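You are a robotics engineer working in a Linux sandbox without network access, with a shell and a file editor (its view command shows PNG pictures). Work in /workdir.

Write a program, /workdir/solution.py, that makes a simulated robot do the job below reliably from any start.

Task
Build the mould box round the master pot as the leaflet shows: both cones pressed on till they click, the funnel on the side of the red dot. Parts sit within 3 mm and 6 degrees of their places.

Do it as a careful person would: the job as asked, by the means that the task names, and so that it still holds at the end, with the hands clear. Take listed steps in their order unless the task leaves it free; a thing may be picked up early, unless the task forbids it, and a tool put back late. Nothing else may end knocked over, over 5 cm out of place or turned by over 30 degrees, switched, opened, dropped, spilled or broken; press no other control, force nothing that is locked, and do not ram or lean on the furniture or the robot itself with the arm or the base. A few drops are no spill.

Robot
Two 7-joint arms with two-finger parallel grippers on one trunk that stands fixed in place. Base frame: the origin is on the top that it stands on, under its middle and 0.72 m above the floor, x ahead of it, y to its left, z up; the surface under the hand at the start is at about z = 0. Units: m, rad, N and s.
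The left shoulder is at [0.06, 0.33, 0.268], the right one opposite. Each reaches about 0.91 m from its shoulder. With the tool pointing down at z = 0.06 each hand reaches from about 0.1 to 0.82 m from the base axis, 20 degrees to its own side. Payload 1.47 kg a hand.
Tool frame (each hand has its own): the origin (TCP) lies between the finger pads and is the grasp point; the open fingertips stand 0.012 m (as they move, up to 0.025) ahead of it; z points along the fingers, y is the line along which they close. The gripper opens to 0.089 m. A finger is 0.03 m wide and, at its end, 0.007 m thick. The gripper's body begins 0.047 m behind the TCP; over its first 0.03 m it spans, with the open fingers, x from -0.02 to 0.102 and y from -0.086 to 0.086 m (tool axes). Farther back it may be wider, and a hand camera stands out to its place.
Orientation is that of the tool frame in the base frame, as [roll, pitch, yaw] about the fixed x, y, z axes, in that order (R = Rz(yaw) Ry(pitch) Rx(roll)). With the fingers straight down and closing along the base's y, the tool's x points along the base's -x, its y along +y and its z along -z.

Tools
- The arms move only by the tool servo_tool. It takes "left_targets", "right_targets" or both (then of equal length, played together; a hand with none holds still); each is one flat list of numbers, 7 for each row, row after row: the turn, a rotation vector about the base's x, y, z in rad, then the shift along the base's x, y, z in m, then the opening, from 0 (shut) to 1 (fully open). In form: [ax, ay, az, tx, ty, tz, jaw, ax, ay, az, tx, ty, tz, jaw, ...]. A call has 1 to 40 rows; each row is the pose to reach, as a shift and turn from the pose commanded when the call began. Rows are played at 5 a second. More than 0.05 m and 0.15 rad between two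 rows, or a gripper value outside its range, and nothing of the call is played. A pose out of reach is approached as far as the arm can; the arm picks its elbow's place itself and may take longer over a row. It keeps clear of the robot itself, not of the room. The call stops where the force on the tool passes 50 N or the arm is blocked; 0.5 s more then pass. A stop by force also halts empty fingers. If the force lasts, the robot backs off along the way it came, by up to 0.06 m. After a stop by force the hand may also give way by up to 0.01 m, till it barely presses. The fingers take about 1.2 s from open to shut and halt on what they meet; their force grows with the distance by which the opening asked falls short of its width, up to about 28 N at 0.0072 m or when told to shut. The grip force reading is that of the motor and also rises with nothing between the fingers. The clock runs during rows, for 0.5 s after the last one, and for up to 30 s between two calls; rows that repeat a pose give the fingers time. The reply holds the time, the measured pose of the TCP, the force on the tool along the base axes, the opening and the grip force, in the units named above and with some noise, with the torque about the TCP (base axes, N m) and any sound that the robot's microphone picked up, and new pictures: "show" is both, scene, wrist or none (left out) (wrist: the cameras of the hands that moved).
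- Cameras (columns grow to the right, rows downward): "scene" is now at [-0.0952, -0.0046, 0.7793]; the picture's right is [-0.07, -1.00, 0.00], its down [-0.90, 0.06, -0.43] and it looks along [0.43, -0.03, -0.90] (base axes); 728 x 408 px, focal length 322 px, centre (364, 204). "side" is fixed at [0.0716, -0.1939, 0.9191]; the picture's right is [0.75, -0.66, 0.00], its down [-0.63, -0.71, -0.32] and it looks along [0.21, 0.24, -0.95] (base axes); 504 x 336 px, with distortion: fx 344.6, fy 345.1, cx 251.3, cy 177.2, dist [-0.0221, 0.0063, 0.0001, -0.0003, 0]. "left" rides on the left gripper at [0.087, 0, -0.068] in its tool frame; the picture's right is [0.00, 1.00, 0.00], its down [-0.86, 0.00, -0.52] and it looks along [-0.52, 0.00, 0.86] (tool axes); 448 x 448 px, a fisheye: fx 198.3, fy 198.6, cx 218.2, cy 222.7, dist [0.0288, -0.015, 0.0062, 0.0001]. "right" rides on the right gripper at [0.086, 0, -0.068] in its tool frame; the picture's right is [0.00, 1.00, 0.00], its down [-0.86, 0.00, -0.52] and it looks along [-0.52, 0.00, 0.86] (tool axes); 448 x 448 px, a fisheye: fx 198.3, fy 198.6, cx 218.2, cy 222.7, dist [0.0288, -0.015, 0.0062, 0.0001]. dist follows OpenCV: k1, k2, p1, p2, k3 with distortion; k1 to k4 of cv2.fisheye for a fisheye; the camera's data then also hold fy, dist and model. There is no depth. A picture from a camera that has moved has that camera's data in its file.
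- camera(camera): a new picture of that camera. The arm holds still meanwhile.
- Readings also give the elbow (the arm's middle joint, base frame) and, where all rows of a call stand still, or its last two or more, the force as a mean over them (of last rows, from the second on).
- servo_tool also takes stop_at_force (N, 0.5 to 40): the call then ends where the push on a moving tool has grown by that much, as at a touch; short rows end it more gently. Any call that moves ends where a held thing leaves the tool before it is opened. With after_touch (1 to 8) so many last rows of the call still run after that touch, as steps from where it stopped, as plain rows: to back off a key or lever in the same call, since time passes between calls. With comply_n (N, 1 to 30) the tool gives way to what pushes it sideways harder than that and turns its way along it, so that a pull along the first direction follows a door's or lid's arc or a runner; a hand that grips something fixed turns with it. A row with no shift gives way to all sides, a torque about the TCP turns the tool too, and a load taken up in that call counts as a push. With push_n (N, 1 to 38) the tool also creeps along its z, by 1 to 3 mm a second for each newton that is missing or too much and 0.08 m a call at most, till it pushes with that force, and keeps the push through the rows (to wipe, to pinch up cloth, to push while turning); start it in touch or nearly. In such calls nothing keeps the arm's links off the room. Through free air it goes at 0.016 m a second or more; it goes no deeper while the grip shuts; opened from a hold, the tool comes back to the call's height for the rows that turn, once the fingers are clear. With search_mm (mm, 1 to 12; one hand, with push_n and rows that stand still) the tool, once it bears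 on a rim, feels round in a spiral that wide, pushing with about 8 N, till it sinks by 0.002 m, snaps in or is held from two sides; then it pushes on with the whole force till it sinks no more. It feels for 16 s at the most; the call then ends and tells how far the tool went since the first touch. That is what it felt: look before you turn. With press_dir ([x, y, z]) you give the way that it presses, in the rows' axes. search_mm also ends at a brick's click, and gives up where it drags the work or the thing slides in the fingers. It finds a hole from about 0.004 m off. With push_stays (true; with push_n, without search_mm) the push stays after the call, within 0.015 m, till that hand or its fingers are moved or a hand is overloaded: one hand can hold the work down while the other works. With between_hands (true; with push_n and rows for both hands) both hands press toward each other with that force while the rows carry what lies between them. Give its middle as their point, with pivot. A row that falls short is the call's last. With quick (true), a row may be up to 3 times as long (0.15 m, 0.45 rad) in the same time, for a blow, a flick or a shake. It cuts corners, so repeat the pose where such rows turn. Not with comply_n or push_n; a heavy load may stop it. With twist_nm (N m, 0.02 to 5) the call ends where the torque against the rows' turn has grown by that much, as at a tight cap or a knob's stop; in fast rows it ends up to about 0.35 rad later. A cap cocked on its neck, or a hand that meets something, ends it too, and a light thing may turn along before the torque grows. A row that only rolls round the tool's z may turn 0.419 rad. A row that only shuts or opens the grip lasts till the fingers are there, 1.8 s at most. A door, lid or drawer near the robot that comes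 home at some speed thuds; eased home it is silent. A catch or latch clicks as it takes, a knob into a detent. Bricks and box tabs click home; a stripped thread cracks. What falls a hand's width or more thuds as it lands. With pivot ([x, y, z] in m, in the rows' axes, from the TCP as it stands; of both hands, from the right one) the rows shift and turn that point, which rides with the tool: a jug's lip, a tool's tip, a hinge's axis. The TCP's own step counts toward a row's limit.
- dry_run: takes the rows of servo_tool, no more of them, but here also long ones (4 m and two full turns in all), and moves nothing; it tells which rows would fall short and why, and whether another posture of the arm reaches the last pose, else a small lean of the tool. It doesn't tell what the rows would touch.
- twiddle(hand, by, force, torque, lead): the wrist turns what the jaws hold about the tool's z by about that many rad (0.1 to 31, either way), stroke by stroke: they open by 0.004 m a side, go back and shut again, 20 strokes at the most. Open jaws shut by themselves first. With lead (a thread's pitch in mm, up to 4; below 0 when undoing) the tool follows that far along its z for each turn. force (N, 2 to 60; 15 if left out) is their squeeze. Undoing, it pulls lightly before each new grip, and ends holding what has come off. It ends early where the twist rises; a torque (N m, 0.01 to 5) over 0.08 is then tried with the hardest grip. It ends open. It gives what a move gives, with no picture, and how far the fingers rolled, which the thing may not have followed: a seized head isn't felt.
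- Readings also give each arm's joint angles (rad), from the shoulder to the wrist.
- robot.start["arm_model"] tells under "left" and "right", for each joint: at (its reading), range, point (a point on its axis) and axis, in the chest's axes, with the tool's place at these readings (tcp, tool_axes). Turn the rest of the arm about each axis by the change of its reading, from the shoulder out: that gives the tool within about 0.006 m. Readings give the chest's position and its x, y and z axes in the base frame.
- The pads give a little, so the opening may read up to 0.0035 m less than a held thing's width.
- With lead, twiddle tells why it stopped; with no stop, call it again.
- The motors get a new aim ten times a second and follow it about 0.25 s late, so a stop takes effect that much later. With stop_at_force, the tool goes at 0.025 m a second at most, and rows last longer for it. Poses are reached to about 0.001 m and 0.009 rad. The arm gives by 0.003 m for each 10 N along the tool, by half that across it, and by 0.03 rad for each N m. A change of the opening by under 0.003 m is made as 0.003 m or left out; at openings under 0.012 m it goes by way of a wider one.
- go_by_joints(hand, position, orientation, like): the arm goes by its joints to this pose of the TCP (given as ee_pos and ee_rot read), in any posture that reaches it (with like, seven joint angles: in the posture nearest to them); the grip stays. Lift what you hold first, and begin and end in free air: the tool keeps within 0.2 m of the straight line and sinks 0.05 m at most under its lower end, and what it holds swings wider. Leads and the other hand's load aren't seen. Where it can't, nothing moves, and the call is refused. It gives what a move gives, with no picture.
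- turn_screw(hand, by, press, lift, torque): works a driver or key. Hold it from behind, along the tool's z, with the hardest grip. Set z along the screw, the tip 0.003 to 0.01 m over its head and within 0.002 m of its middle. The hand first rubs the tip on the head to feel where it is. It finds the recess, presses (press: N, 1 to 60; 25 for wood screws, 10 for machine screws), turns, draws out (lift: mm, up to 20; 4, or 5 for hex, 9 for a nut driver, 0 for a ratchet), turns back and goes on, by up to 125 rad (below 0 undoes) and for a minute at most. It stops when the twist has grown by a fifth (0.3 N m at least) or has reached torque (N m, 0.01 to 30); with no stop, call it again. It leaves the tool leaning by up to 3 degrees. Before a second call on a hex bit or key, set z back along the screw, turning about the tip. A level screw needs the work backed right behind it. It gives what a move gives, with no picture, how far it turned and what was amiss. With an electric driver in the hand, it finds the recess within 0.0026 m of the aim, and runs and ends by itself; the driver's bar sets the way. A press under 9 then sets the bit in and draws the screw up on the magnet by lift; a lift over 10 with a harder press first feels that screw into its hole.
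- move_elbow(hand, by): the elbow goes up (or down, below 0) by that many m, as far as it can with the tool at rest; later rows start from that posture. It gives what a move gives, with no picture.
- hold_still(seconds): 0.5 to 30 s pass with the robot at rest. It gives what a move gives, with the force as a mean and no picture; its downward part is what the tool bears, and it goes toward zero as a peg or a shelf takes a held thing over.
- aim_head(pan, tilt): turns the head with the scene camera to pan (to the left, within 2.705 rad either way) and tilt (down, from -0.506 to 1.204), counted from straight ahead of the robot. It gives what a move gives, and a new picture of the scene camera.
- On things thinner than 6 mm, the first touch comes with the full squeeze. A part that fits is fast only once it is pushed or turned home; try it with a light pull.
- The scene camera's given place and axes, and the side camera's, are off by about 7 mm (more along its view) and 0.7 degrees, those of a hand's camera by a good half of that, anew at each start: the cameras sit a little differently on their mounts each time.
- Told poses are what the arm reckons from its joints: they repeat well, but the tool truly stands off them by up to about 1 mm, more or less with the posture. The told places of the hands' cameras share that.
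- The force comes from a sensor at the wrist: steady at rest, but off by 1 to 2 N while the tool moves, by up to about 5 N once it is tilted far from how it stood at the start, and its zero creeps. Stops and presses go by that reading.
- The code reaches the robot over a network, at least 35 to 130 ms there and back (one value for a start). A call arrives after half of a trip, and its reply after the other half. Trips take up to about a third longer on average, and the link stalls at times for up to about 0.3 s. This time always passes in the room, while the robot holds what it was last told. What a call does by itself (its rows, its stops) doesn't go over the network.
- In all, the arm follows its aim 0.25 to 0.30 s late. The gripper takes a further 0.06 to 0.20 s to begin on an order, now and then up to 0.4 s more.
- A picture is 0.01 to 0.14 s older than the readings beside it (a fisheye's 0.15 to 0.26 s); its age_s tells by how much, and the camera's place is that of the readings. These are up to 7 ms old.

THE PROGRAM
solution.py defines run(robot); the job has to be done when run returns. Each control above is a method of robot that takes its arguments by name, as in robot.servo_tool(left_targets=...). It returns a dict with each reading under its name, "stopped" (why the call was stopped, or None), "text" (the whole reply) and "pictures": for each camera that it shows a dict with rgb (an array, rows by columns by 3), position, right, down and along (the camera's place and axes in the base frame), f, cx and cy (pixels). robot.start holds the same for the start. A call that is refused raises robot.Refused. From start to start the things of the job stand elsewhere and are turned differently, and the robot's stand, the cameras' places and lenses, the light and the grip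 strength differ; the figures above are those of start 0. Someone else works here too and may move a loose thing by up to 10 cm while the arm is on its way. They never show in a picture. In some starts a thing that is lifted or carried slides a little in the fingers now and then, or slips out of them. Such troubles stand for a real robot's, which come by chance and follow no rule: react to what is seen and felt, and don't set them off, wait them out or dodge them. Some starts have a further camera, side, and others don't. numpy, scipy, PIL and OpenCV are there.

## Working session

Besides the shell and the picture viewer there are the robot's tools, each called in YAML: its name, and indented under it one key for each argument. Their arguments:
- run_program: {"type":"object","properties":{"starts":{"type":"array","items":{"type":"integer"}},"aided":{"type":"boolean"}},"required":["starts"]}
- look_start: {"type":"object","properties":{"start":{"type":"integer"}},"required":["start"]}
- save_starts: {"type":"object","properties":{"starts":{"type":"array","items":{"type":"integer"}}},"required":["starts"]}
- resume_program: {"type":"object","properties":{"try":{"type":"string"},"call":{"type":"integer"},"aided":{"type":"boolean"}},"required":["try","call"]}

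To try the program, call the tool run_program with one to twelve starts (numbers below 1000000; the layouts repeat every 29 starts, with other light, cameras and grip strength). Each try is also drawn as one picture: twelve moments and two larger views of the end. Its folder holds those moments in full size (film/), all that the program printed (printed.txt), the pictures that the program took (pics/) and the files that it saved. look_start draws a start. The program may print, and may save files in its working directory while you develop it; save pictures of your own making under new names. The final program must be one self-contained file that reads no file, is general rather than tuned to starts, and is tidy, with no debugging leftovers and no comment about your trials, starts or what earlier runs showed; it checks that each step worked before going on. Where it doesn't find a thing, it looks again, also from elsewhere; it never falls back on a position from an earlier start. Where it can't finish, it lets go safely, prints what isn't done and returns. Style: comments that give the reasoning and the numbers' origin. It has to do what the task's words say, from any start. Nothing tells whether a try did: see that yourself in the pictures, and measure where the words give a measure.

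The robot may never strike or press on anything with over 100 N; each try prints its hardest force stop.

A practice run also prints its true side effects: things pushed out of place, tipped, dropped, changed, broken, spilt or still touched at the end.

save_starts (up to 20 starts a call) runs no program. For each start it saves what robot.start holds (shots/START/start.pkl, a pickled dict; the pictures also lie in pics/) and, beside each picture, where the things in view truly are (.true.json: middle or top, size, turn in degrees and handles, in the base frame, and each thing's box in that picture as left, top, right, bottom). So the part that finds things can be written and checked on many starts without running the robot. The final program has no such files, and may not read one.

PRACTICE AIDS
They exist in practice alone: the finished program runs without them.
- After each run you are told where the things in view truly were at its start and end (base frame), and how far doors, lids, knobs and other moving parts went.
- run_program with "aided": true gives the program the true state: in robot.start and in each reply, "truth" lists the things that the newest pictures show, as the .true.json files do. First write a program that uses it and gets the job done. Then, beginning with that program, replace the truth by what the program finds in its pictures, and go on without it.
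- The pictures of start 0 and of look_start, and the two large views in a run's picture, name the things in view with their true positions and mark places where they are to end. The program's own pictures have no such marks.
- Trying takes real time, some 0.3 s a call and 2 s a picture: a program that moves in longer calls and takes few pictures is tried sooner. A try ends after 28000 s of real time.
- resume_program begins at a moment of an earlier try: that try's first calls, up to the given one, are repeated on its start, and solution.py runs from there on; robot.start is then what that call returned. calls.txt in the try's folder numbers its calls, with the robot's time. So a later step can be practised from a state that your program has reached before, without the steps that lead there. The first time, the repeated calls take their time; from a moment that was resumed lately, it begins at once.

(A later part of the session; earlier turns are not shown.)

```bash
cd /workdir && cat src/c_arm.py src/c_bench.py
```

```text
# --------------------------------------------------------------------------- the arms

class Trouble(Exception):
    """Something did not go as planned; the message says what."""


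class Link:
    """The robot and its latest readings."""

    def __init__(self, robot):
        self.robot, self.readings = robot, dict(robot.start)
        self.clicked = False        # a cone was heard to snap on, and not to pop off since

    def call(self, control, **arguments):
        try:
            reply = getattr(self.robot, control)(**arguments)
        except self.robot.Refused as refusal:
            raise Trouble(f"{control} was refused ({refusal})") from refusal
        if control != "dry_run":
            self.readings.update(reply)
        heard = str(reply.get("heard"))
        self.clicked = "snap" in heard or self.clicked and "pop" not in heard
        trace_call(self, control, arguments, reply)  #DBG
        return reply

    def picture(self, camera):
        return self.call("camera", camera=camera)["pictures"][camera]


ROW_SHIFT, ROW_TURN, MOST_ROWS = 0.04, 0.125, 40     # a row may make 0.05 m and 0.15 rad at most
HAND_CAMERA = frame((0.0865, 0, -0.068), (0, -31.1 * DEG, 0)) @ spot(yaw=np.pi / 2)     # as described
# From the arm model: shoulder to elbow to wrist, the angle of the forearm's axis to that line,
# and the way on from the wrist, first across the tool's z and then along it, to the TCP.
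UPPER_ARM, FOREARM, FOREARM_CRANK, WRIST_LINK, WRIST_BEHIND = 0.298, 0.351, 12.7 * DEG, 0.076, 0.247
GRIPPER_CORNERS = np.array([(0, 40, -15), (0, -40, -15), (55, 0, -75)]) * MM     # fingers and camera

# A held part: its pose in the tool frame, and the fingers' opening when they took it.
Load = namedtuple("Load", "shape held width")


def line(start, end, shift=ROW_SHIFT, turn=ROW_TURN):
    """Poses from just after `start` to `end`, a row apart."""
    count = max(1, int(np.ceil((apart(start, end) / (shift, turn)).max())))
    return [between(start, end, (k + 1) / count) for k in range(count)]


class Arm:
    """One arm, moved by absolute poses, with its fingers and its camera."""

    def __init__(self, link, name):
        self.link, self.name = link, name
        self.side = 1 if name == "left" else -1
        self.shoulder = np.array([0.06, 0.33 * self.side, 0.268])
        # Parked, the arm points outward: above everything on the table, out of the scene
        # camera's way, and with its elbow and its shoulder's housing turned from the work.
        self.park = tool_pose((-0.03, 0.84 * self.side, 0.34), 1.75 * self.side)
        self.ready = tool_pose((0.36, 0.33 * self.side, 0.33), 0)
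        self.mount = HAND_CAMERA
        self.jaw = 1.0
        self.aim = None         # the pose last commanded, unless a stop has replaced it
        self.load = None

    def reading(self, key):
        return np.array(self.link.readings[f"{self.name}_{key}"], float)

    @property
    def pose(self):
        return frame(self.reading("ee_pos"), Rotation.from_euler("xyz", self.reading("ee_rot")).as_rotvec())

    @property
    def opening(self):
        return float(self.reading("opening"))

    @property
    def is_pressing(self):
        return self.aim is not None and apart(self.aim, self.pose)[0] > 2 * MM

    def rows(self, base, path):
        """The servo's flat list; turns beyond half a turn carry on without a jump."""
        rows, last = [], np.zeros(3)
        for pose in path:
            turn = turn_between(base, pose)
            last = min(turn, turn - 2 * np.pi * unit(turn), key=lambda choice: norm(choice - last))
            rows += [*last, *(pose[:3, 3] - base[:3, 3]), self.jaw]
        return {f"{self.name}_targets": [float(number) for number in rows]}

    def play(self, path, **options):
        """Follow poses that are a row apart; returns why it stopped, if it did."""
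        base = self.pose
        if self.is_pressing:
            # Rows count from the commanded pose, which lies deeper while the tool presses.
            base, path = self.aim, line(self.aim, path[0]) + path[1:]
        while path:
            count = sum(1 for _ in itertools.takewhile(lambda pose: apart(base, pose)[1] < 2.8, path[:MOST_ROWS]))
            reply = self.link.call("servo_tool", **self.rows(base, path[:count]), **options)
            base, path = path[count - 1], path[count:]
            stopped = reply["stopped"] or ("out of reach" if "out of reach" in reply["text"] else None)
            self.aim = None if stopped else base
            if self.load and (abs(self.opening - self.load.width) > 3 * MM or "left the tool" in str(stopped)):
                raise Trouble("it slipped")
            if stopped:
                return stopped
        return None

    def follow(self, path):
        """Move through free air, where any stop is a mishap."""
        stopped = self.play(path)
        if apart(self.pose, path[-1])[0] > (0.003 if stopped else 0.01):
            raise Trouble(f"the {self.name} arm did not get there ({stopped})")

    def move(self, target, shift=ROW_SHIFT):
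        self.follow(line(self.pose, target, shift))

    def settle(self, target):
        """Friction leaves the arm up to a millimetre off, as its readings show: make that up."""
        for _ in range(3):
            if (apart(self.pose, target) < (0.3 * MM, 0.003)).all():
                break
            self.move(target)

    def feel(self, target, force, shift=3 * MM):
        """Move slowly till the target or a touch; tells whether it touched."""
        return bool(self.play(line(self.pose, target, shift), stop_at_force=force))

    def grip(self, opening):
        """Open or shut.  Pressure is taken off first, or the freed tool would spring ahead."""
        if self.is_pressing:
            self.play([self.pose] * 2)
        self.jaw = float(np.clip(opening / FULL_OPENING, 0, 1))
        self.play([self.pose] * 2)

    def look(self):
        """A picture from this hand; it waits a moment, as pictures are up to 0.26 s old."""
        self.play([self.pose])
        trace_look(self)  #DBG
        return View(self.link.picture(self.name), self.pose, self.mount, self.opening)

    def reaches(self, *legs):
        """Ask the robot whether it could follow some paths in turn from where it stands."""
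        stride = sum(map(len, legs)) // (MOST_ROWS - len(legs)) + 1
        path = [pose for leg in legs for pose in leg[::-stride][::-1]]
        try:
            return "every row is in reach" in self.link.call("dry_run", **self.rows(self.pose, path))["text"]
        except Trouble:
            return False

    def is_wound_up(self):
        """Whether the servo has let the elbow sink aside or flipped the wrist."""
        _, _, upper_twist, _, twist, bend, _ = self.reading("joint angles")
        _, plain_twist, *_ = self.posture(self.pose)
        return abs(upper_twist) > 1.1 or abs(twist * -self.side - plain_twist) > 1.2 or bend < 0.1

    def is_near(self, pose):
        return apart(self.pose, pose)[0] < 0.02

    def go_plainly(self, pose):
        """Go by the joints to a pose with the fingers down, into the posture with the elbow straight up.

        The servo would share such a wide swing between two joints, and so twist the elbow aside.
        """
        self.aim = None
        self.link.call("go_by_joints", hand=self.name, position=pose[:3, 3].tolist(),
                       orientation=Rotation.from_matrix(pose[:3, :3]).as_euler("xyz").tolist(),
                       like=[-self.side * float(self.polar(pose)[1]), -0.2, 0, 1.9, 0, 1.4, 0])
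        if not self.is_near(pose):
            raise Trouble(f"the {self.name} arm was stopped on its way")

    def polar(self, tool):
        """A tool pose as radius and bearing from the shoulder, height, roll, and two leans.

        The roll is the heading less the bearing.  It is about what the last joint has to
        give, so a move that changes it evenly never winds that joint past its stop.
        """
        offset, heading = tool[:3, 3] - self.shoulder, azimuth(upright(tool)[:3, 0])
        return np.array([norm(offset[:2]), azimuth(offset), tool[2, 3], wrap(heading - azimuth(offset)),
                         *carry(spot(yaw=-heading), lean_turn(tool))[:2]])

    def swing(self, start, end):
        """Poses a row apart on an arc round the shoulder, flattened toward the room's wall."""
        first, last = self.polar(start), self.polar(end)
        if apart(start, self.pose)[1] < 1e-6:       # near half a turn, only the joint tells which way round
            joint = self.side * self.reading("joint angles")[6]
            first[3] = joint + wrap(first[3] - joint)
        poses = []
        for radius, bearing, height, roll, *lean in np.linspace(first, last, 60):
            position = self.shoulder * (1, 1, 0) + radius * level(bearing) + UP * height
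            position[0] = min(position[0], max(start[0, 3], end[0, 3], 0.42))
            poses.append(spot(*position, bearing + roll) @ frame(turn=(*lean, 0)) @ FINGERS_DOWN)
        rows = np.cumsum([0] + [(apart(*pair) / (ROW_SHIFT, ROW_TURN)).max() for pair in zip(poses, poses[1:])])
        marks = np.interp(np.linspace(0, rows[-1], int(rows[-1]) + 2)[1:], rows, np.arange(60))
        return [between(poses[int(mark)], poses[min(int(mark) + 1, 59)], mark % 1) for mark in marks]

    def posture(self, tool):
        """The arm with its elbow up: the wrist's place from the shoulder, and the last three joints."""
        fingers = tool[:3, 2]
        wrist = last_joint = carry(tool, -UP * WRIST_BEHIND) - self.shoulder
        for _ in range(3):
            reach, out = norm(wrist), level(azimuth(wrist))
            cosine = (reach ** 2 + FOREARM ** 2 - UPPER_ARM ** 2) / (2 * reach * FOREARM)
            slope = np.arcsin(wrist[2] / reach) - np.arccos(np.clip(cosine, -1, 1)) - FOREARM_CRANK
            forearm = out * np.cos(slope) + UP * np.sin(slope)
            link = unit(forearm - (forearm @ fingers) * fingers)
            wrist = last_joint - WRIST_LINK * link
        hinge, elbow = unit(np.cross(forearm, fingers)), np.cross(UP, out)
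        twist = np.arctan2(np.cross(elbow, hinge) @ forearm, elbow @ hinge)
        return wrist, twist, np.arccos(forearm @ fingers), np.arctan2(link @ tool[:3, 1], link @ tool[:3, 0])

    def strain(self, tool):
        """How awkward a pose is: 0 is easy, from 3 on it is hardly reached.

        The wrist can be 0.63 m from the shoulder at most, its joints end at about 3 rad, and it
        flips when straight.  The robot keeps a wrist 0.2 m from the axes of both pedestals, a
        gripper 0.11 m, and both of them 0.1 m from the trunk's.
        """
        wrist, twist, bend, roll = self.posture(tool)
        own, other = self.shoulder[:2], self.shoulder[:2] * (1, -1)
        hand, joint = carry(tool, GRIPPER_CORNERS)[:, :2], carry(tool, -UP * WRIST_BEHIND)[:2]
        excess = [(norm(wrist) - 0.59) / 0.015, (abs(twist) - 1.6) / 0.3, (abs(roll) - 2.2) / 0.4,
                  (0.45 - bend) / 0.15, (bend - 2.1) / 0.15,
                  (0.25 - norm(joint - own)) / 0.016, (0.26 - norm(own + wrist[:2] - other)) / 0.02,
                  (0.135 - min(norm(hand - own).min(), norm(hand - other).min())) / 0.008,
                  (0.115 - norm(hand).min()) / 0.01, (0.15 - norm(joint)) / 0.015]
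        return np.maximum(excess, 0).sum()


# --------------------------------------------------------------------------- the map

# How well a loose thing is known: as a patch of colour, by a fit, or by a fit from above.
# From the side, a lying cone can have the outline of a standing one.
GLIMPSED, FITTED, SURE = range(3)


class Loose:
    """A loose thing as last seen."""

    def __init__(self, shape, pose, grade=GLIMPSED):
        self.shape, self.pose, self.grade = shape, pose, grade

    @property
    def centre(self):
        return carry(self.pose, colour_centre(self.shape))


KIT = {LONG_WALL: 2, SHORT_WALL: 2, POT: 1, BRIDGE: 1, FUNNEL: 1, CONE: 2, PIN: 1, HOLDER: 1}
# Things that show a part's colour too, if only as a fringe.
ALIKE = {PIN: (RACK, LONG_WALL), HOLDER: (RACK, LONG_WALL, PIN), BRIDGE: (POT, *WALLS),
         LONG_WALL: (PIN,), SHORT_WALL: (POT,)}
# Pads and fingers are steered by close measurement and may pass nearer than the rest.
LEEWAY = np.array([5, 5, 3, 3] + [0] * 9) * MM
LEAST_ROOM = 5.5 * MM
SILL = 0.37             # the room's wall is 0.42 m behind the plate's middle; its sill juts out


class Bench:
    """What is known of the table: the fixed things, the parts built in, the loose things."""

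    def __init__(self):
        self.plate = self.rack = self.leaflet = None
        self.built = {}         # by step: (shape, its pose in the plate's frame)
        self.loose = []
        self.tumbled = set()    # the shapes of which one may lie in any way at all

    def on_plate(self):
        """What stands on the plate, in its frame."""
        return [(BOSS, np.eye(4)), *((PEG, peg) for peg in PEGS), *self.built.values()]

    def things(self, without=None):
        """Everything as (shape, pose)."""
        things = [(COLUMN, spot(x, y)) for x, y in ((0, 0), (0.06, 0.33), (0.06, -0.33))]
        if self.plate is not None:
            things += [(PLATE, self.plate), *((shape, self.plate @ seat) for shape, seat in self.on_plate())]
        if self.rack is not None:
            things.append((RACK, self.rack))
        if self.leaflet is not None:
            things.append((LEAFLET, self.leaflet @ LEAFLET_SHEET))
        return things + [(thing.shape, thing.pose) for thing in self.loose if thing is not without]

    def of(self, shape):
        return [thing for thing in self.loose if thing.shape is shape]

    def free_slots(self, shape):
        """The poses in the rack's empty slots for a wall."""
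        slots = [self.rack @ slot for wall, slot in RACK_SLOTS if wall is shape]
        return [slot for slot in slots
                if all(apart(thing.pose, slot)[0] > 0.02 or thing.grade < SURE for thing in self.of(shape))]

    def gaps(self, pose, boxes, things):
        """How far each of some boxes is from the table, the room's wall and the things."""
        gaps, back = np.minimum(lowest_points(pose, boxes), AMPLE), inverse(pose)
        if self.plate is not None:
            gaps = np.minimum(gaps, self.plate[0, 3] + SILL + lowest_points(pose, boxes, level(np.pi)))
        for shape, place in things:
            if box_distances(boxes, carry(back @ place, shape.middle)).min() < shape.radius + AMPLE:
                gaps = np.minimum(gaps, clearances(inverse(place) @ pose, boxes, shape.skin))
        return gaps

    def crowding(self, tool, opening, things):
        """A cost that grows as the gripper nears things: 0 with room to spare, inf without room."""
        room = self.gaps(tool, gripper_boxes(opening), things) + LEEWAY
        return np.inf if room.min() < LEAST_ROOM else np.maximum(1 - room / 0.014, 0).sum() * 2

    def floor_under(self, point):
        """The height of the level surface at a point: table, plate, boss or rack."""
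        levels = [shape.high[2] for shape, pose in ((PLATE, self.plate), (BOSS, self.plate), (RACK, self.rack))
                  if pose is not None and (np.abs(carry(inverse(pose), point)[:2]) < shape.high[:2]).all()]
        return max(levels, default=0.0)

    def blobs(self, view, shape):
        """The patches of a part's colour that nothing well known accounts for."""
        known = [thing for thing in self.things() if thing[0] in (LEAFLET, *ALIKE.get(shape, ()))]
        known += [(other, self.plate @ seat) for other, seat in (RED_DOT, *self.built.values())
                  if other.tint == shape.tint]
        known += [(shape, thing.pose) for thing in self.of(shape) if thing.grade == SURE]
        height = carry(resting(shape, RESTS[shape][0], 0), colour_centre(shape))[2]
        blobs = view.blobs(shape.tint, height, *np.array(AREAS[shape]) * 1e-4, known)
        # Beyond these bounds lie the floor, the neighbouring kit and the side table.
        return [blob for blob in blobs
                if abs(blob[:, 1].mean() - self.plate[1, 3]) < 0.47 and -0.03 < blob[:, 0].mean() < 0.75]

    def survey(self, view):
        """Bring the loose things up to date with a picture."""
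        for shape, count in KIT.items():
            if shape in WALLS and shape not in self.tumbled:
                continue
            self.loose = [thing for thing in self.loose if not (thing.shape is shape and self.misses(view, thing))]
            for blob in sorted(self.blobs(view, shape), key=len):
                new = self.sighting(view, shape, blob)
                same = [old for old in self.of(shape)
                        if old.grade < SURE and norm(new.centre - old.centre) < max(shape.radius * 0.6, 0.014)]
                if all(new.grade >= old.grade for old in same):
                    self.loose = [thing for thing in self.loose if thing not in same] + [new]
            # With all parts of a kind accounted for, older fits and mere glimpses are mistakes.
            count -= sum(other is shape for other, _ in self.built.values())
            ranked = sorted(self.of(shape)[::-1], key=lambda thing: -thing.grade)
            if sum(thing.grade > GLIMPSED for thing in ranked) >= count:
                self.loose = [thing for thing in self.loose if thing not in ranked[count:]]

    def sighting(self, view, shape, blob):
        """Fit a patch that is near and well inside the picture; just note any other."""
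        pixels = view.pixels(blob)
        floor = self.floor_under(view.on_level(pixels.mean(0), 0.025))
        pose = resting(shape, RESTS[shape][0], main_axis(blob), floor)
        centre = carry(pose, colour_centre(shape))
        glimpse = Loose(shape, shifted(pose, view.on_level(pixels.mean(0), centre[2]) - centre))
        ring = glimpse.centre + 0.7 * shape.radius * np.array([level(k * np.pi / 4) for k in range(8)])
        if (shape in WALLS or view.bend is None or not view.shows(ring).all()
                or norm(glimpse.centre - view.eye) > 0.15 + 4 * shape.radius):
            return glimpse
        fit = identify(view, shape, blob, floor, self.round_about(shape))
        if fit.merit < POOR_FIT:
            return glimpse
        steep = unit(view.eye - glimpse.centre)[2] > np.cos(22 * DEG)
        if steep: trace_fit("sure", fit)  #DBG
        sure = steep and fit.merit > GOOD_FIT and shape not in self.tumbled
        return Loose(shape, fit.pose, SURE if sure else FITTED)

    def round_about(self, shape):
        """Everything but the loose things that might be the very part that is being looked for."""
        doubtful = [thing.pose for thing in self.loose
                    if thing.grade == GLIMPSED or thing.shape is shape and thing.grade < SURE]
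        return [thing for thing in self.things() if not any(thing[1] is pose for pose in doubtful)]

    def misses(self, view, thing):
        """Whether a close picture gives a clear sight of a thing's place, and hardly of its colour."""
        if view.bend is None or norm(thing.centre - view.eye) > 0.3:
            return False
        skin = thing.shape.skin[coloured(thing.shape, thing.shape.skin)]
        points = carry(thing.pose, 0.7 * skin[::len(skin) // 40 + 1] + 0.3 * colour_centre(thing.shape))
        clear = view.shows(points)
        for shape, pose in self.things(without=thing):
            clear &= ~shape.blocks(carry(inverse(pose), view.eye), carry(inverse(pose), points))
        return clear.mean() > 0.5 and view.sample(view.mask(thing.shape.tint), points[None, clear]).mean() < 0.15
```

```bash
cd /workdir && cat src/d_hands.py
```

```text
# --------------------------------------------------------------------------- ways to take a part

# Where the pads pinch a part: the point (x, z) between them, the part's axis along which they
# close, and the width there (mm).  First those with which it can be built in, then those that
# only serve to move it aside or to hand it over.
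PINCHES = {CONE: ([(0, 10, "y", 15)], []),
           POT: ([(0, 24, "y", 51)], []),
           PIN: ([(0, 50, "y", 20)], [(0, 18, "y", 6.6), (0, 30, "z", 60)]),
           FUNNEL: ([(0, 36, "y", 40)], []),
           BRIDGE: ([(x, 16, "y", 34) for x in (0, 15, -15, 30, -30)],
                    [(x, 16, "y", 34) for x in (45, -45, 56, -56)] + [(x, 16, "z", 16) for x in (20, -20)]),
           LONG_WALL: ([(x, 70, "y", 6) for x in (0, 15, -15, 28, -28, 40, -40, 54, -54)],
                       [(0, 14, "y", 6), (58, 20, "y", 6), (-58, 20, "y", 6), (20, 42, "z", 84), (-20, 42, "z", 84)]),
           SHORT_WALL: ([(x, 64, "y", 6) for x in (0, 12, -12, 26, -26)],
                        [(0, 14, "y", 6), (49, 63, "y", 6), (-49, 63, "y", 6), (28, 42, "z", 84), (-28, 42, "z", 84)])}
# That point's place on the pads (along their x and back from the tip, mm) and the tilts of the
# tool (degrees, the best first), for a part that stands, or lies and is to be stood up.
STANDING = {CONE: (0, 4, [0, 15]), LONG_WALL: (0, 12, [0, 20, -15, 40, -30, 60]), SHORT_WALL: (0, 10, [0, 20, -15, 40])}
LYING = {CONE: (-10, 6, [-5, 0, 5]), PIN: (-7, 8, [-13, -7, 0, 7]), FUNNEL: (0, 9, [-10, 0, -20, 10]),
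         POT: (0, 12, [-20, -10, -28])}
HEADINGS = np.arange(0, 360, 15) * DEG
SPARE = 16 * MM         # the open fingers leave this much more than a part's width
HOVER = 0.06            # from here a hand looks at the part before it goes down to it

Grasp = namedtuple("Grasp", "cost tool width opening")


def lies(pose):
    return abs(pose[2, 2]) < 0.7


def closing_lines(shape, pose, axis, anyhow):
    """The directions along which the fingers may close; a steep one would put a finger underneath."""
    if shape is CONE and anyhow:        # it is about as long as it is thick
        return map(level, HEADINGS)
    if shape.spun and axis == "y":
        lines = [pose[:3, :3] @ level(angle) for angle in HEADINGS]
    else:
        lines = [sign * pose[:3, "xyz".index(axis)] for sign in (1, -1)]
    return [line for line in lines if abs(line[2]) < (0.85 if not shape.spun else 0.3 if anyhow else 0.2)]


def grasps(shape, pose, floor, anyhow=False):
    """Ways to take a part as it rests; `anyhow` adds those with which it can't be built in."""
    best_pad, from_tip, tilts = (LYING if lies(pose) else STANDING).get(shape, (0, 9, [0, 20, -15, 40, -25, 55]))
    pinches, pads = PINCHES[shape][0], [best_pad]
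    if anyhow:
        pinches, best_pad, tilts = pinches + PINCHES[shape][1], 0, [0, 25, -15, 45, -25, 60]
        pads = [0, 4, -4, 8, -8, 12, -12] if shape is CONE else [0, 9, -9]
    for x, z, axis, width in pinches:
        point, width = carry(pose, np.array([x, 0, z]) * MM), width * MM
        for across in closing_lines(shape, pose, axis, anyhow):
            if shape is CONE and anyhow:
                width = np.ptp(carry(pose, shape.ridges[:, 0]) @ across)
            down = unit(across * across[2] - UP)
            square = frame(point, Rotation.from_matrix(np.array([np.cross(across, down), across, down]).T).as_rotvec())
            for (rank, tilt), pad in itertools.product(enumerate(tilts), pads):
                tool = square @ frame(turn=(0, tilt * DEG, 0)) @ frame((-pad * MM, 0, from_tip * MM - tip_ahead(width)))
                cost = 0.5 * rank + abs(x) / 25 + abs(pad - best_pad) / 20 + 4 * abs(across[2])
                for spare, extra in ((SPARE, 0), (SPARE / 2, 1.5)):
                    opening = min(width + spare, FULL_OPENING)
                    tips = min(lowest_points(tool, gripper_boxes(gap)[:2]).min() for gap in (width, opening))
                    lift = max(0, floor + 1.5 * MM - tips) / -down[2]
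                    if lift < (from_tip - 3 * shape.spun) * MM:     # the pads must pass a round part's middle
                        yield Grasp(cost + extra, backed(tool, lift), width, opening)


def takeovers(shape, giver, width):
    """The grasps, in a part's frame, that keep clear of a gripper that holds it."""
    for grasp in sorted(grasps(shape, np.eye(4), -1), key=lambda grasp: grasp.cost):
        if grasp.opening > grasp.width + 0.9 * SPARE and all(
                gap_between((raised(grasp.tool, back), grasp.opening), (giver, width + 6 * MM)) > 3.5 * MM
                for back in (0, 0.015, 0.03, 0.05)):
            yield grasp


def all_round(pose):
    """A round part's pose at each heading."""
    return [turned(pose, UP * heading, pose[:3, 3]) for heading in HEADINGS]


# --------------------------------------------------------------------------- getting about

class Mover:
    """Both arms, and how they get about among the things of the bench."""

    def __init__(self, robot):
        self.link = Link(robot)
        self.arms = [Arm(self.link, name) for name in ("left", "right")]
        self.bench = Bench()

    def other(self, arm):
        return self.arms[arm is self.arms[0]]

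    def is_clear(self, tool, opening, load, things):
        bodies = [(tool, gripper_boxes(opening))] + ([(tool @ load.held, load.shape.box)] if load else [])
        return all(self.bench.gaps(*body, things).min() >= 0.012 for body in bodies)

    def leg(self, arm, start, end, opening, load, things):
        """A clear way between two poses, as low as may be: up, round the shoulder, down; or None."""
        lowest = max(start[2, 3], end[2, 3])
        for height in np.arange(lowest, max(lowest, 0.36) + 0.01, 0.025):
            first, last = (raised(pose, height - pose[2, 3]) for pose in (start, end))
            arc = arm.swing(first, last)
            if all(self.is_clear(pose, opening, load, things) for pose in arc):
                # The corners are repeated, as the arm lags and would cut them.
                return [*line(start, first), first, *arc, last, *line(last, end)]
        return None

    def routes(self, arm, start, end, opening, load, things):
        """Clear ways to a pose, the easiest first.

        A wrist that leans while it swings can pass through its straight posture and flip, so
        it may stay upright on the way.  Cramped places are best reached low, from out in front.
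        """
        low, high = sorted((start, end), key=lambda pose: pose[2, 3])
        choices = [[]]
        for height in [high[2, 3] + 0.02, 0.2] if load and high[2, 3] < 0.16 else [0.2]:
            front = np.array([0.32, 0.1 * arm.side, height])
            choices += [[shifted(low, front - low[:3, 3])], [tool_pose(front, -0.7 * arm.side)]]
        steep = [upright(pose) for pose in (start, end) if pose[2, 2] > -0.9]
        if steep:
            choices += [steep, steep[:1], steep[1:]][:2 * len(steep) - 1]

        def cost(corners):
            arc = [pose for pair in zip(corners, corners[1:]) for pose in arm.swing(*pair)]
            height = max(corner[2, 3] for corner in corners) if load else 0     # a load may fall
            return max(map(arm.strain, arc[::2])) + 0.03 * len(arc) + 15 * height

        for corners in sorted(([start, *vias, end] for vias in choices), key=cost):
            legs = [self.leg(arm, *pair, opening, load, things) for pair in zip(corners, corners[1:])]
            if all(legs) and all(self.is_clear(via, opening, load, things) for via in corners[1:-1]):
                if load and load.width: trace(f"   route vias {len(corners) - 2} rows {sum(map(len, legs))} top {max(pose[2, 3] for pose in sum(legs, [])):.3f}")  #DBG
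                yield sum(legs, [])

    def way_to(self, arm, end, opening, things, *then):
        """A clear path to a pose from which the arm could also follow some further paths, or None."""
        return next((path for path in self.routes(arm, arm.pose, end, opening, arm.load, things)
                     if arm.reaches(path, *then)), None)

    def park(self, arm):
        if arm.is_near(arm.park):
            return
        if not arm.is_near(arm.ready):
            path = self.way_to(arm, arm.ready, arm.opening, self.bench.things())
            if path:
                arm.follow(path)
            else:
                arm.feel(raised(arm.pose, max(0, 0.33 - arm.pose[2, 3])), 10, 5 * MM)
                if arm.pose[2, 3] < 0.2:
                    raise Trouble(f"the {arm.name} arm has no clear way out")
        trace("park", arm.name, arm.reading("joint angles"))  #DBG
        arm.go_plainly(arm.park)

    def call_up(self, arm):
        """Have an arm ready for work, in a plain posture."""
        if not arm.load and arm.is_wound_up():
            trace("unwind", arm.name, arm.reading("joint angles"))  #DBG
            self.park(arm)
        if arm.is_near(arm.park):
            arm.go_plainly(arm.ready)

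    def make_way(self, arm):
        """One arm works at a time."""
        self.park(self.other(arm))
        self.call_up(arm)

    def effort(self, arm, tool):
        """The cost of a pose to an arm: its strain, and a little for the way there."""
        here, there = arm.polar(arm.pose), arm.polar(tool)
        return arm.strain(tool) + 0.2 * abs(here[3] - there[3]) + 1.5 * apart(arm.pose, tool)[0]

    def go_to_best(self, arms, tools, hover, opening, costs=0):
        """Go to above the best of some tool poses; returns the arm and that pose's index."""
        things = self.bench.things()
        costs = np.add(costs, [self.bench.crowding(tool, opening, things) for tool in tools])
        options = [(self.effort(arm, tool) + costs[k], k, arm) for arm in arms for k, tool in enumerate(tools)]
        for cost, k, arm in sorted(options, key=lambda option: option[0])[:24]:
            if cost < np.inf:
                self.make_way(arm)
                above = raised(tools[k], hover)
                path = self.way_to(arm, above, opening, things, line(above, tools[k]))
                if path:
                    arm.jaw = arm.jaw if arm.load else opening / FULL_OPENING
                    arm.follow(path)
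                    return arm, k
        raise Trouble("no clear pose is in reach")

    def go_to_see(self, arms, point, height, ahead, headings):
        """Bring a camera to a height over a point and so far ahead of it; returns the arm.

        Where that is cramped, it may be higher, farther back, or tilted to look straight down.
        """
        tools, costs = [], []
        for heading, more, back, tilt in itertools.product(headings, (0, 0.04, 0.08), (0, 0.05), (0, 30)):
            tool = tool_pose(point + UP * (height + more) + level(heading) * (ahead - back), heading, tilt * DEG)
            tools.append(tool @ frame(-HAND_CAMERA[:3, 3]))
            costs.append(more * 50 + back * 40 + tilt / 20)
        return self.go_to_best(arms, tools, 0, FULL_OPENING, costs)[0]

    def go_over(self, point, height):
        return self.go_to_see(self.arms, point, height, 0.02, HEADINGS[::2])

    def look(self, arm):
        view = arm.look()
        self.bench.survey(view)
        trace_view(self, view)  #DBG
        return view

    def look_round(self, arms, point, height):
        """Pictures of a point from three sides, or as many as can be reached."""
        views, bearing = [], azimuth(point - arms[0].shoulder)
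        for roll, rise in ((1.7, 0), (0, 0.05), (-1.7, 0)):
            with contextlib.suppress(Trouble):
                headings = bearing + roll + np.array([0, 0.3, -0.3])
                views.append(self.go_to_see(arms, point, height + rise, 0.066, headings).look())
        return views


# --------------------------------------------------------------------------- finding parts

class Finder(Mover):
    """Finds a part and makes sure how it lies."""

    def __init__(self, robot):
        super().__init__(robot)
        self.mirages = []       # places where a close look showed no such part

    def searches(self, shape):
        """Look farther each time: with the scene camera, then with the hands all over the table."""
        yield
        self.bench.tumbled.add(shape)
        for arm in self.arms:
            self.park(arm)
        self.bench.survey(View(self.link.picture("scene")))
        yield
        middle = self.bench.plate[:3, 3]
        for point in [middle, *(np.array([x, middle[1] + y, 0]) for x, side in ((0.17, 1), (0.42, -1))
                                for y in np.array([-0.33, -0.11, 0.11, 0.33]) * side)]:
            with contextlib.suppress(Trouble):
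                self.look(self.go_over(point, 0.23))
            yield
        self.mirages = []

    def locate(self, shape):
        """The part of a kind to take next: one that has fallen, else a well known one near the plate."""
        bench = self.bench

        def rank(thing):
            later = thing.grade == SURE if shape in bench.tumbled else thing.grade == GLIMPSED
            return later, norm(thing.centre - bench.plate[:3, 3])

        def is_mirage(thing):
            return thing.grade < SURE and any(norm(thing.centre - place) < 0.02 for place in self.mirages)

        for _ in self.searches(shape):
            things = [thing for thing in bench.of(shape) if not is_mirage(thing)]
            if things:
                return min(things, key=rank)
        raise Trouble("it was not found")

    def examine(self, thing, seats):
        """Make sure of a thing by a look from above, and if that leaves doubt, from all sides."""
        bench, shape = self.bench, thing.shape
        height = 0.19 if shape in WALLS else 0.13
        for more in (0, 0.03):
            if thing.grade == SURE:
                return thing
            arm = self.go_over(thing.centre, height + more)
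            view, centre = self.look(arm), thing.centre
            # The look has renewed the map; a fallen part is not to be mixed up with its twin.
            near = [other for other in bench.of(shape) if other.grade < SURE
                    or shape not in bench.tumbled and norm(other.centre - view.eye) < 0.22]
            if not near:
                raise Trouble("it is no longer where it was")
            thing = min(near, key=lambda other: norm(other.centre - centre))
            if shape in bench.tumbled and unit(view.eye - thing.centre)[2] > 0.9:
                break
        if thing.grade < SURE:
            sides = self.look_round([arm, self.other(arm)], thing.centre, height + 0.02)
            self.make_out(thing, [view, *sides], seats)
            trace_view(self, view)  #DBG
        return thing

    def make_out(self, thing, views, seats):
        """Find how a thing lies, be it in any way at all, from several pictures."""
        bench, shape, seen = self.bench, thing.shape, {}
        for view in views:
            line_of_sight = unit(thing.centre - view.eye)
            near = [blob for blob in bench.blobs(view, shape)
                    if norm(np.cross(blob - view.eye, line_of_sight)).min() < 0.6 * shape.radius + 0.015]
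            if near:
                seen[view] = np.vstack(near)
        likely = [*seats, *bench.free_slots(shape), *([thing.pose] if thing.grade == FITTED else [])]
        likely = [pose for pose in likely if norm(carry(pose, colour_centre(shape)) - thing.centre) < 0.08]
        if len(seen) > 1:
            fit = identify_tumbled(list(seen), list(seen.values()), shape, likely, bench.round_about(shape))
            trace_fit("tumbled", fit)  #DBG
            thing.pose, thing.grade = (fit.pose, SURE) if fit.merit > POOR_FIT else (thing.pose, GLIMPSED)
        elif thing.grade == FITTED:     # in a cramped place, the view from above has to do
            thing.grade = SURE
        if thing.grade < SURE:
            self.mirages.append(thing.centre)
            bench.loose.remove(thing)
            raise Trouble("it could not be made out")
        bench.loose = [other for other in bench.loose if other.shape is not shape or other.grade > GLIMPSED
                       or norm(other.centre - thing.centre) > shape.radius]
        bench.tumbled.discard(shape)


# --------------------------------------------------------------------------- taking and carrying

MEETING = np.array([0.33, 0, 0.24])     # where the hands meet: clear of trunk, box and leaflet


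class Hands(Finder):
    """Takes parts, carries them, and puts them down."""

    def __init__(self, robot):
        super().__init__(robot)
        self.failed = []        # the tool poses of grasps that came to nothing
        self.handled = None     # the shape that the fingers have been at in this attempt

    def room_for(self, grasp, thing):
        """The crowding of a grasp, with the fingers open and shut."""
        bench = self.bench
        cost = bench.crowding(grasp.tool, grasp.opening, bench.things())
        if cost < np.inf and bench.crowding(grasp.tool, grasp.width, bench.things(without=thing)) == np.inf:
            return np.inf
        return cost + 2 * sum((apart(grasp.tool, tool) < (0.006, 0.2)).all() for tool in self.failed)

    def options(self, thing, goals, anyhow):
        """(cost, arm, grasp, the tool's pose at a goal), the best first.  Without goals, a hand-over follows."""
        bench, others = self.bench, self.bench.things(without=thing)
        picks = [(grasp.cost + room + self.effort(arm, grasp.tool), arm, grasp)
                 for grasp in grasps(thing.shape, thing.pose, bench.floor_under(thing.centre), anyhow)
                 for room in [self.room_for(grasp, thing)] if room < np.inf for arm in self.arms]
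        picks.sort(key=lambda pick: pick[0])
        trace(f"   {len(picks)} picks")  #DBG
        if not goals:
            return ((cost, arm, grasp, None) for cost, arm, grasp in picks[:200]
                    if any(takeovers(thing.shape, inverse(thing.pose) @ grasp.tool, grasp.width)))
        options, rooms = [], {}
        for (cost, arm, grasp), goal in itertools.product(picks[:80], goals):
            place = goal @ inverse(thing.pose) @ grasp.tool
            key = arm, np.round(place, 3).tobytes()
            if key not in rooms:        # from below, the camera would not see the seat
                rooms[key] = np.inf if place[2, 0] < -0.5 else bench.crowding(place, grasp.width + SPARE, others)
                rooms[key] += arm.strain(place) if rooms[key] < np.inf else 0
            if rooms[key] < np.inf:
                options.append((cost + rooms[key] + 0.1 * apart(grasp.tool, place)[1], arm, grasp, place))
        return sorted(options, key=lambda option: option[0])

    def plan(self, thing, goals, anyhow):
        """The best way to take a thing: the arm, the grasp, and the path to above it; or None.

        The robot is asked about the whole errand, as the way to one pose decides the posture
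        in which the arm goes on to the next.
        """
        things, others = self.bench.things(), self.bench.things(without=thing)
        refused = []
        for cost, arm, grasp, place in self.options(thing, goals, anyhow):
            if any(other is arm and (apart(pose, tool) < (0.015, 0.25)).all()
                   for other, pose in refused for tool in (grasp.tool, place) if tool is not None):
                continue
            self.make_way(arm)
            above = backed(grasp.tool, HOVER)
            dip = line(above, grasp.tool), line(grasp.tool, raised(above, 0.04))
            free = all(self.bench.crowding(backed(grasp.tool, back), grasp.opening, things) < np.inf
                       for back in (0.01, 0.025, HOVER))
            path = free and self.way_to(arm, above, grasp.opening, things, *dip)
            if path and (place is None or any(
                    arm.reaches(path, *dip, onward, line(onward[-1], place))
                    for onward in self.routes(arm, dip[1][-1], raised(place, HOVER), grasp.width,
                                              Load(thing.shape, inverse(grasp.tool) @ thing.pose, 0), others))):
                trace(f"plan {arm.name} cost {cost:.1f} pick {show(grasp.tool)} open {grasp.opening * 1000:.0f} place {show(place)} refused {len(refused)}")  #DBG
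                return arm, grasp, path
            refused.append((arm, place if path else grasp.tool))
            if len(refused) > 60:
                break
        trace(f"no plan: refused {len(refused)}")  #DBG
        return None

    def take(self, thing, goals, anyhow=False):
        """Pick a thing up in a way that suits one of the goal poses; returns the arm, or None if there is none."""
        plan = self.plan(thing, goals, anyhow)
        if not plan:
            return None
        arm, grasp, path = plan
        arm.jaw = grasp.opening / FULL_OPENING
        arm.follow(path)
        tool = self.refine(arm, thing) @ grasp.tool
        self.failed.append(tool)
        thing.grade, self.handled = GLIMPSED, thing.shape       # a grasp that fails may move it
        arm.move(backed(tool, HOVER))
        self.close_on(arm, thing.shape, thing.pose, grasp._replace(tool=tool), backed(tool, 3 * MM))
        self.failed.pop()
        self.bench.loose.remove(thing)
        arm.move(backed(arm.pose, 0.04), 0.015)
        return arm

    def refine(self, arm, thing):
        """Measure a thing from just above its grasp; returns the correction of its pose."""
        view, shape, before = arm.look(), thing.shape, thing.pose
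        if shape in WALLS:      # in the rack it may lean a little
            freedom = dict(shift=(0.003, 0.003, 0.001 if lies(before) else 0.0003), turn=(0.02, 0.003, 0.02),
                           axes=before[:3, :3], creases=True)
        else:
            freedom = dict(shift=(0.003, 0.003, 0), turn=(0, 0, 0.01))
        fit = fit_free([view], shape, before, reaches=[7, 4, 3, 2 if shape in WALLS else 3],
                       others=self.bench.things(without=thing), **freedom)
        trace_fit("found", fit)  #DBG
        if fit.merit < FAIR_FIT or fit.count < 12:
            thing.grade = GLIMPSED
        thing.pose = fit.pose
        self.bench.survey(view)
        if thing.grade < SURE or thing not in self.bench.loose or apart(fit.pose, before)[1] > 1:
            raise Trouble("it is not as it was")
        return fit.pose @ inverse(before)

    def close_on(self, arm, shape, pose, grasp, near):
        """Feel the way to a grasp, by way of a pose near it, and shut the fingers."""
        if arm.feel(near, 4, 5 * MM):
            raise Trouble("the fingers touched something on the way to it")
        arm.settle(near)
        arm.feel(grasp.tool, 3)
        arm.grip(0)
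        trace(f"gripped {arm.opening * 1000:.1f} of {grasp.width * 1000:.0f}; off {np.round((arm.pose - grasp.tool)[:3, 3] * 1000, 1)} F {arm.reading('force')}")  #DBG
        # The pads give by up to 3.5 mm, and a cone that is taken askew turns straight.
        if not (15 * MM if shape is CONE else grasp.width) - 4.5 * MM < arm.opening < grasp.width + 2.5 * MM:
            arm.grip(grasp.opening)
            raise Trouble("the fingers did not close on it")
        held = inverse(arm.pose) @ pose
        held[1, 3] -= carry(inverse(arm.pose), grasp.tool[:3, 3])[1]      # the fingers centre what they take
        arm.load = Load(shape, held, arm.opening)

    def bring(self, arm, goals, hover):
        """Carry the load to above the best of its goal poses, which is returned."""
        tools = [goal @ inverse(arm.load.held) for goal in goals]
        return goals[self.go_to_best([arm], tools, hover, min(arm.opening + SPARE, FULL_OPENING))[1]]

    def let_go(self, arm, pose):
        """Leave the load at a pose and rise from it; returns it as a loose thing."""
        thing, arm.load = Loose(arm.load.shape, pose), None
        self.bench.loose.append(thing)
        arm.grip(arm.opening + SPARE)
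        arm.move(backed(arm.pose, 0.025), 0.01)
        arm.move(raised(arm.pose, HOVER - 0.025))
        return thing

    def put_down(self, arm, goals):
        """Set the load down gently at one of some poses."""
        goal = self.bring(arm, goals, 0.02)
        touched = arm.feel(raised(goal @ inverse(arm.load.held), -2 * MM), 2, 2 * MM)
        trace("put down", touched, np.round((arm.pose @ arm.load.held - goal)[:3, 3] * 1000, 1))  #DBG
        self.let_go(arm, goal)
        self.look(arm)

    def free_spot(self, shape, pose, without=None):
        """A part's pose, at each heading, where the table has the most room and both arms reach well."""
        bench, centre = self.bench, carry(pose, colour_centre(shape))
        points = np.vstack([carry(place, other.skin[::3]) for other, place in bench.things(without)])
        spots = grid_on((0, bench.plate[1, 3], 0), level(0), level(np.pi / 2), ((0.16, 0.5), (-0.38, 0.1)), 0.02)
        spots = spots[norm(spots - centre) > 0.03]
        room = np.minimum(cKDTree(points[:, :2]).query(spots[:, :2])[0], shape.radius + 0.06)
        target = spots[(room - 0.1 * norm(spots - (0.33, 0, 0))).argmax()]
        pose = shifted(pose, target - (*centre[:2], carry(pose, shape.ridges[:, 0])[:, 2].min()))
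        return [turned(pose, UP * heading, target) for heading in HEADINGS]

    def move_aside(self, thing):
        """Put a thing that can't be taken properly where, and turned so, that it can."""
        poses = self.free_spot(thing.shape, thing.pose, thing)
        others = self.bench.things(without=thing)
        costs = [min((grasp.cost + self.bench.crowding(grasp.tool, grasp.opening, others)
                      + min(arm.strain(grasp.tool) for arm in self.arms)
                      for grasp in grasps(thing.shape, pose, 0) if grasp.tool[:3, 0] @ pose[:3, 2] > -0.7),
                     default=0) for pose in poses]
        goals = [pose for pose, cost in zip(poses, costs) if cost <= min(costs) + 1]
        arm = self.take(thing, goals, anyhow=True)
        if arm:
            self.put_down(arm, goals)
        return bool(arm)

    def meetings(self, giver, goals):
        """(the giver's pose, the part's pose, the taker's grasp in the part's frame), the best first."""
        taker, (shape, held, width), things = self.other(giver), giver.load, self.bench.things()
        takes = []
        for grasp in itertools.islice(takeovers(shape, inverse(held), width), 12):
            takes.append((grasp.cost + min(taker.strain(goal @ grasp.tool)
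                                           + self.bench.crowding(goal @ grasp.tool, grasp.opening, things)
                                           for goal in goals), grasp))
        options = []
        for heading, tilt, roll in itertools.product(HEADINGS, (0, 45, 90), (0, 45, -45, 90, -90)):
            giving = tool_pose(MEETING, heading, tilt * DEG) @ frame(turn=(roll * DEG, 0, 0))
            strain = giver.strain(giving)
            if strain > 2 or giving[1, 2] * giver.side > 0.1 or not self.is_clear(giving, width, giver.load, things):
                continue
            for cost, grasp in takes:       # each hand comes from its own side, and not from below
                taking = giving @ held @ grasp.tool
                if taking[1, 2] * taker.side < 0.1 and taking[2, 2] < 0.2:
                    cost += strain + taker.strain(taking) + giving[2, 2] + taking[2, 2]
                    options.append((cost, giving, giving @ held, grasp))
        return [option[1:] for option in sorted(options, key=lambda option: option[0]) if option[0] < np.inf]

    def hand_over(self, giver, goals):
        """Pass the load to the other hand, which takes it the right way up; returns that arm."""
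        taker, shape, things = self.other(giver), giver.load.shape, self.bench.things()
        for giving, pose, grasp in self.meetings(giver, goals)[:24]:
            path = self.way_to(giver, giving, giver.opening, things)
            if not path:
                continue
            giver.follow(path)
            self.call_up(taker)
            before = pose @ raised(grasp.tool, 0.08)
            path = self.way_to(taker, before, grasp.opening, [*things, (shape, pose)], line(before, pose @ grasp.tool))
            if path:
                break
        else:
            raise Trouble("the hands can't meet")
        trace("meeting", show(giving), show(pose @ grasp.tool))  #DBG
        taker.jaw = grasp.opening / FULL_OPENING
        taker.follow(path)
        fit = fit_free([giver.look(), taker.look()], shape, pose, 0.003, 0.05, [10, 6, 4, 3])
        trace_fit("handed", fit)  #DBG
        pose = fit.pose if fit.merit > FAIR_FIT and apart(fit.pose, pose)[1] < 1 else pose
        taker.move(pose @ raised(grasp.tool, 0.05))
        self.close_on(taker, shape, pose, grasp._replace(tool=pose @ grasp.tool), pose @ raised(grasp.tool, 3 * MM))
        giver.load = None
        giver.grip(giver.opening + SPARE)
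        giver.move(giver.pose @ spot(z=-0.05), 0.01)
        giver.move(giver.pose @ spot(z=-0.05))
        return taker
```

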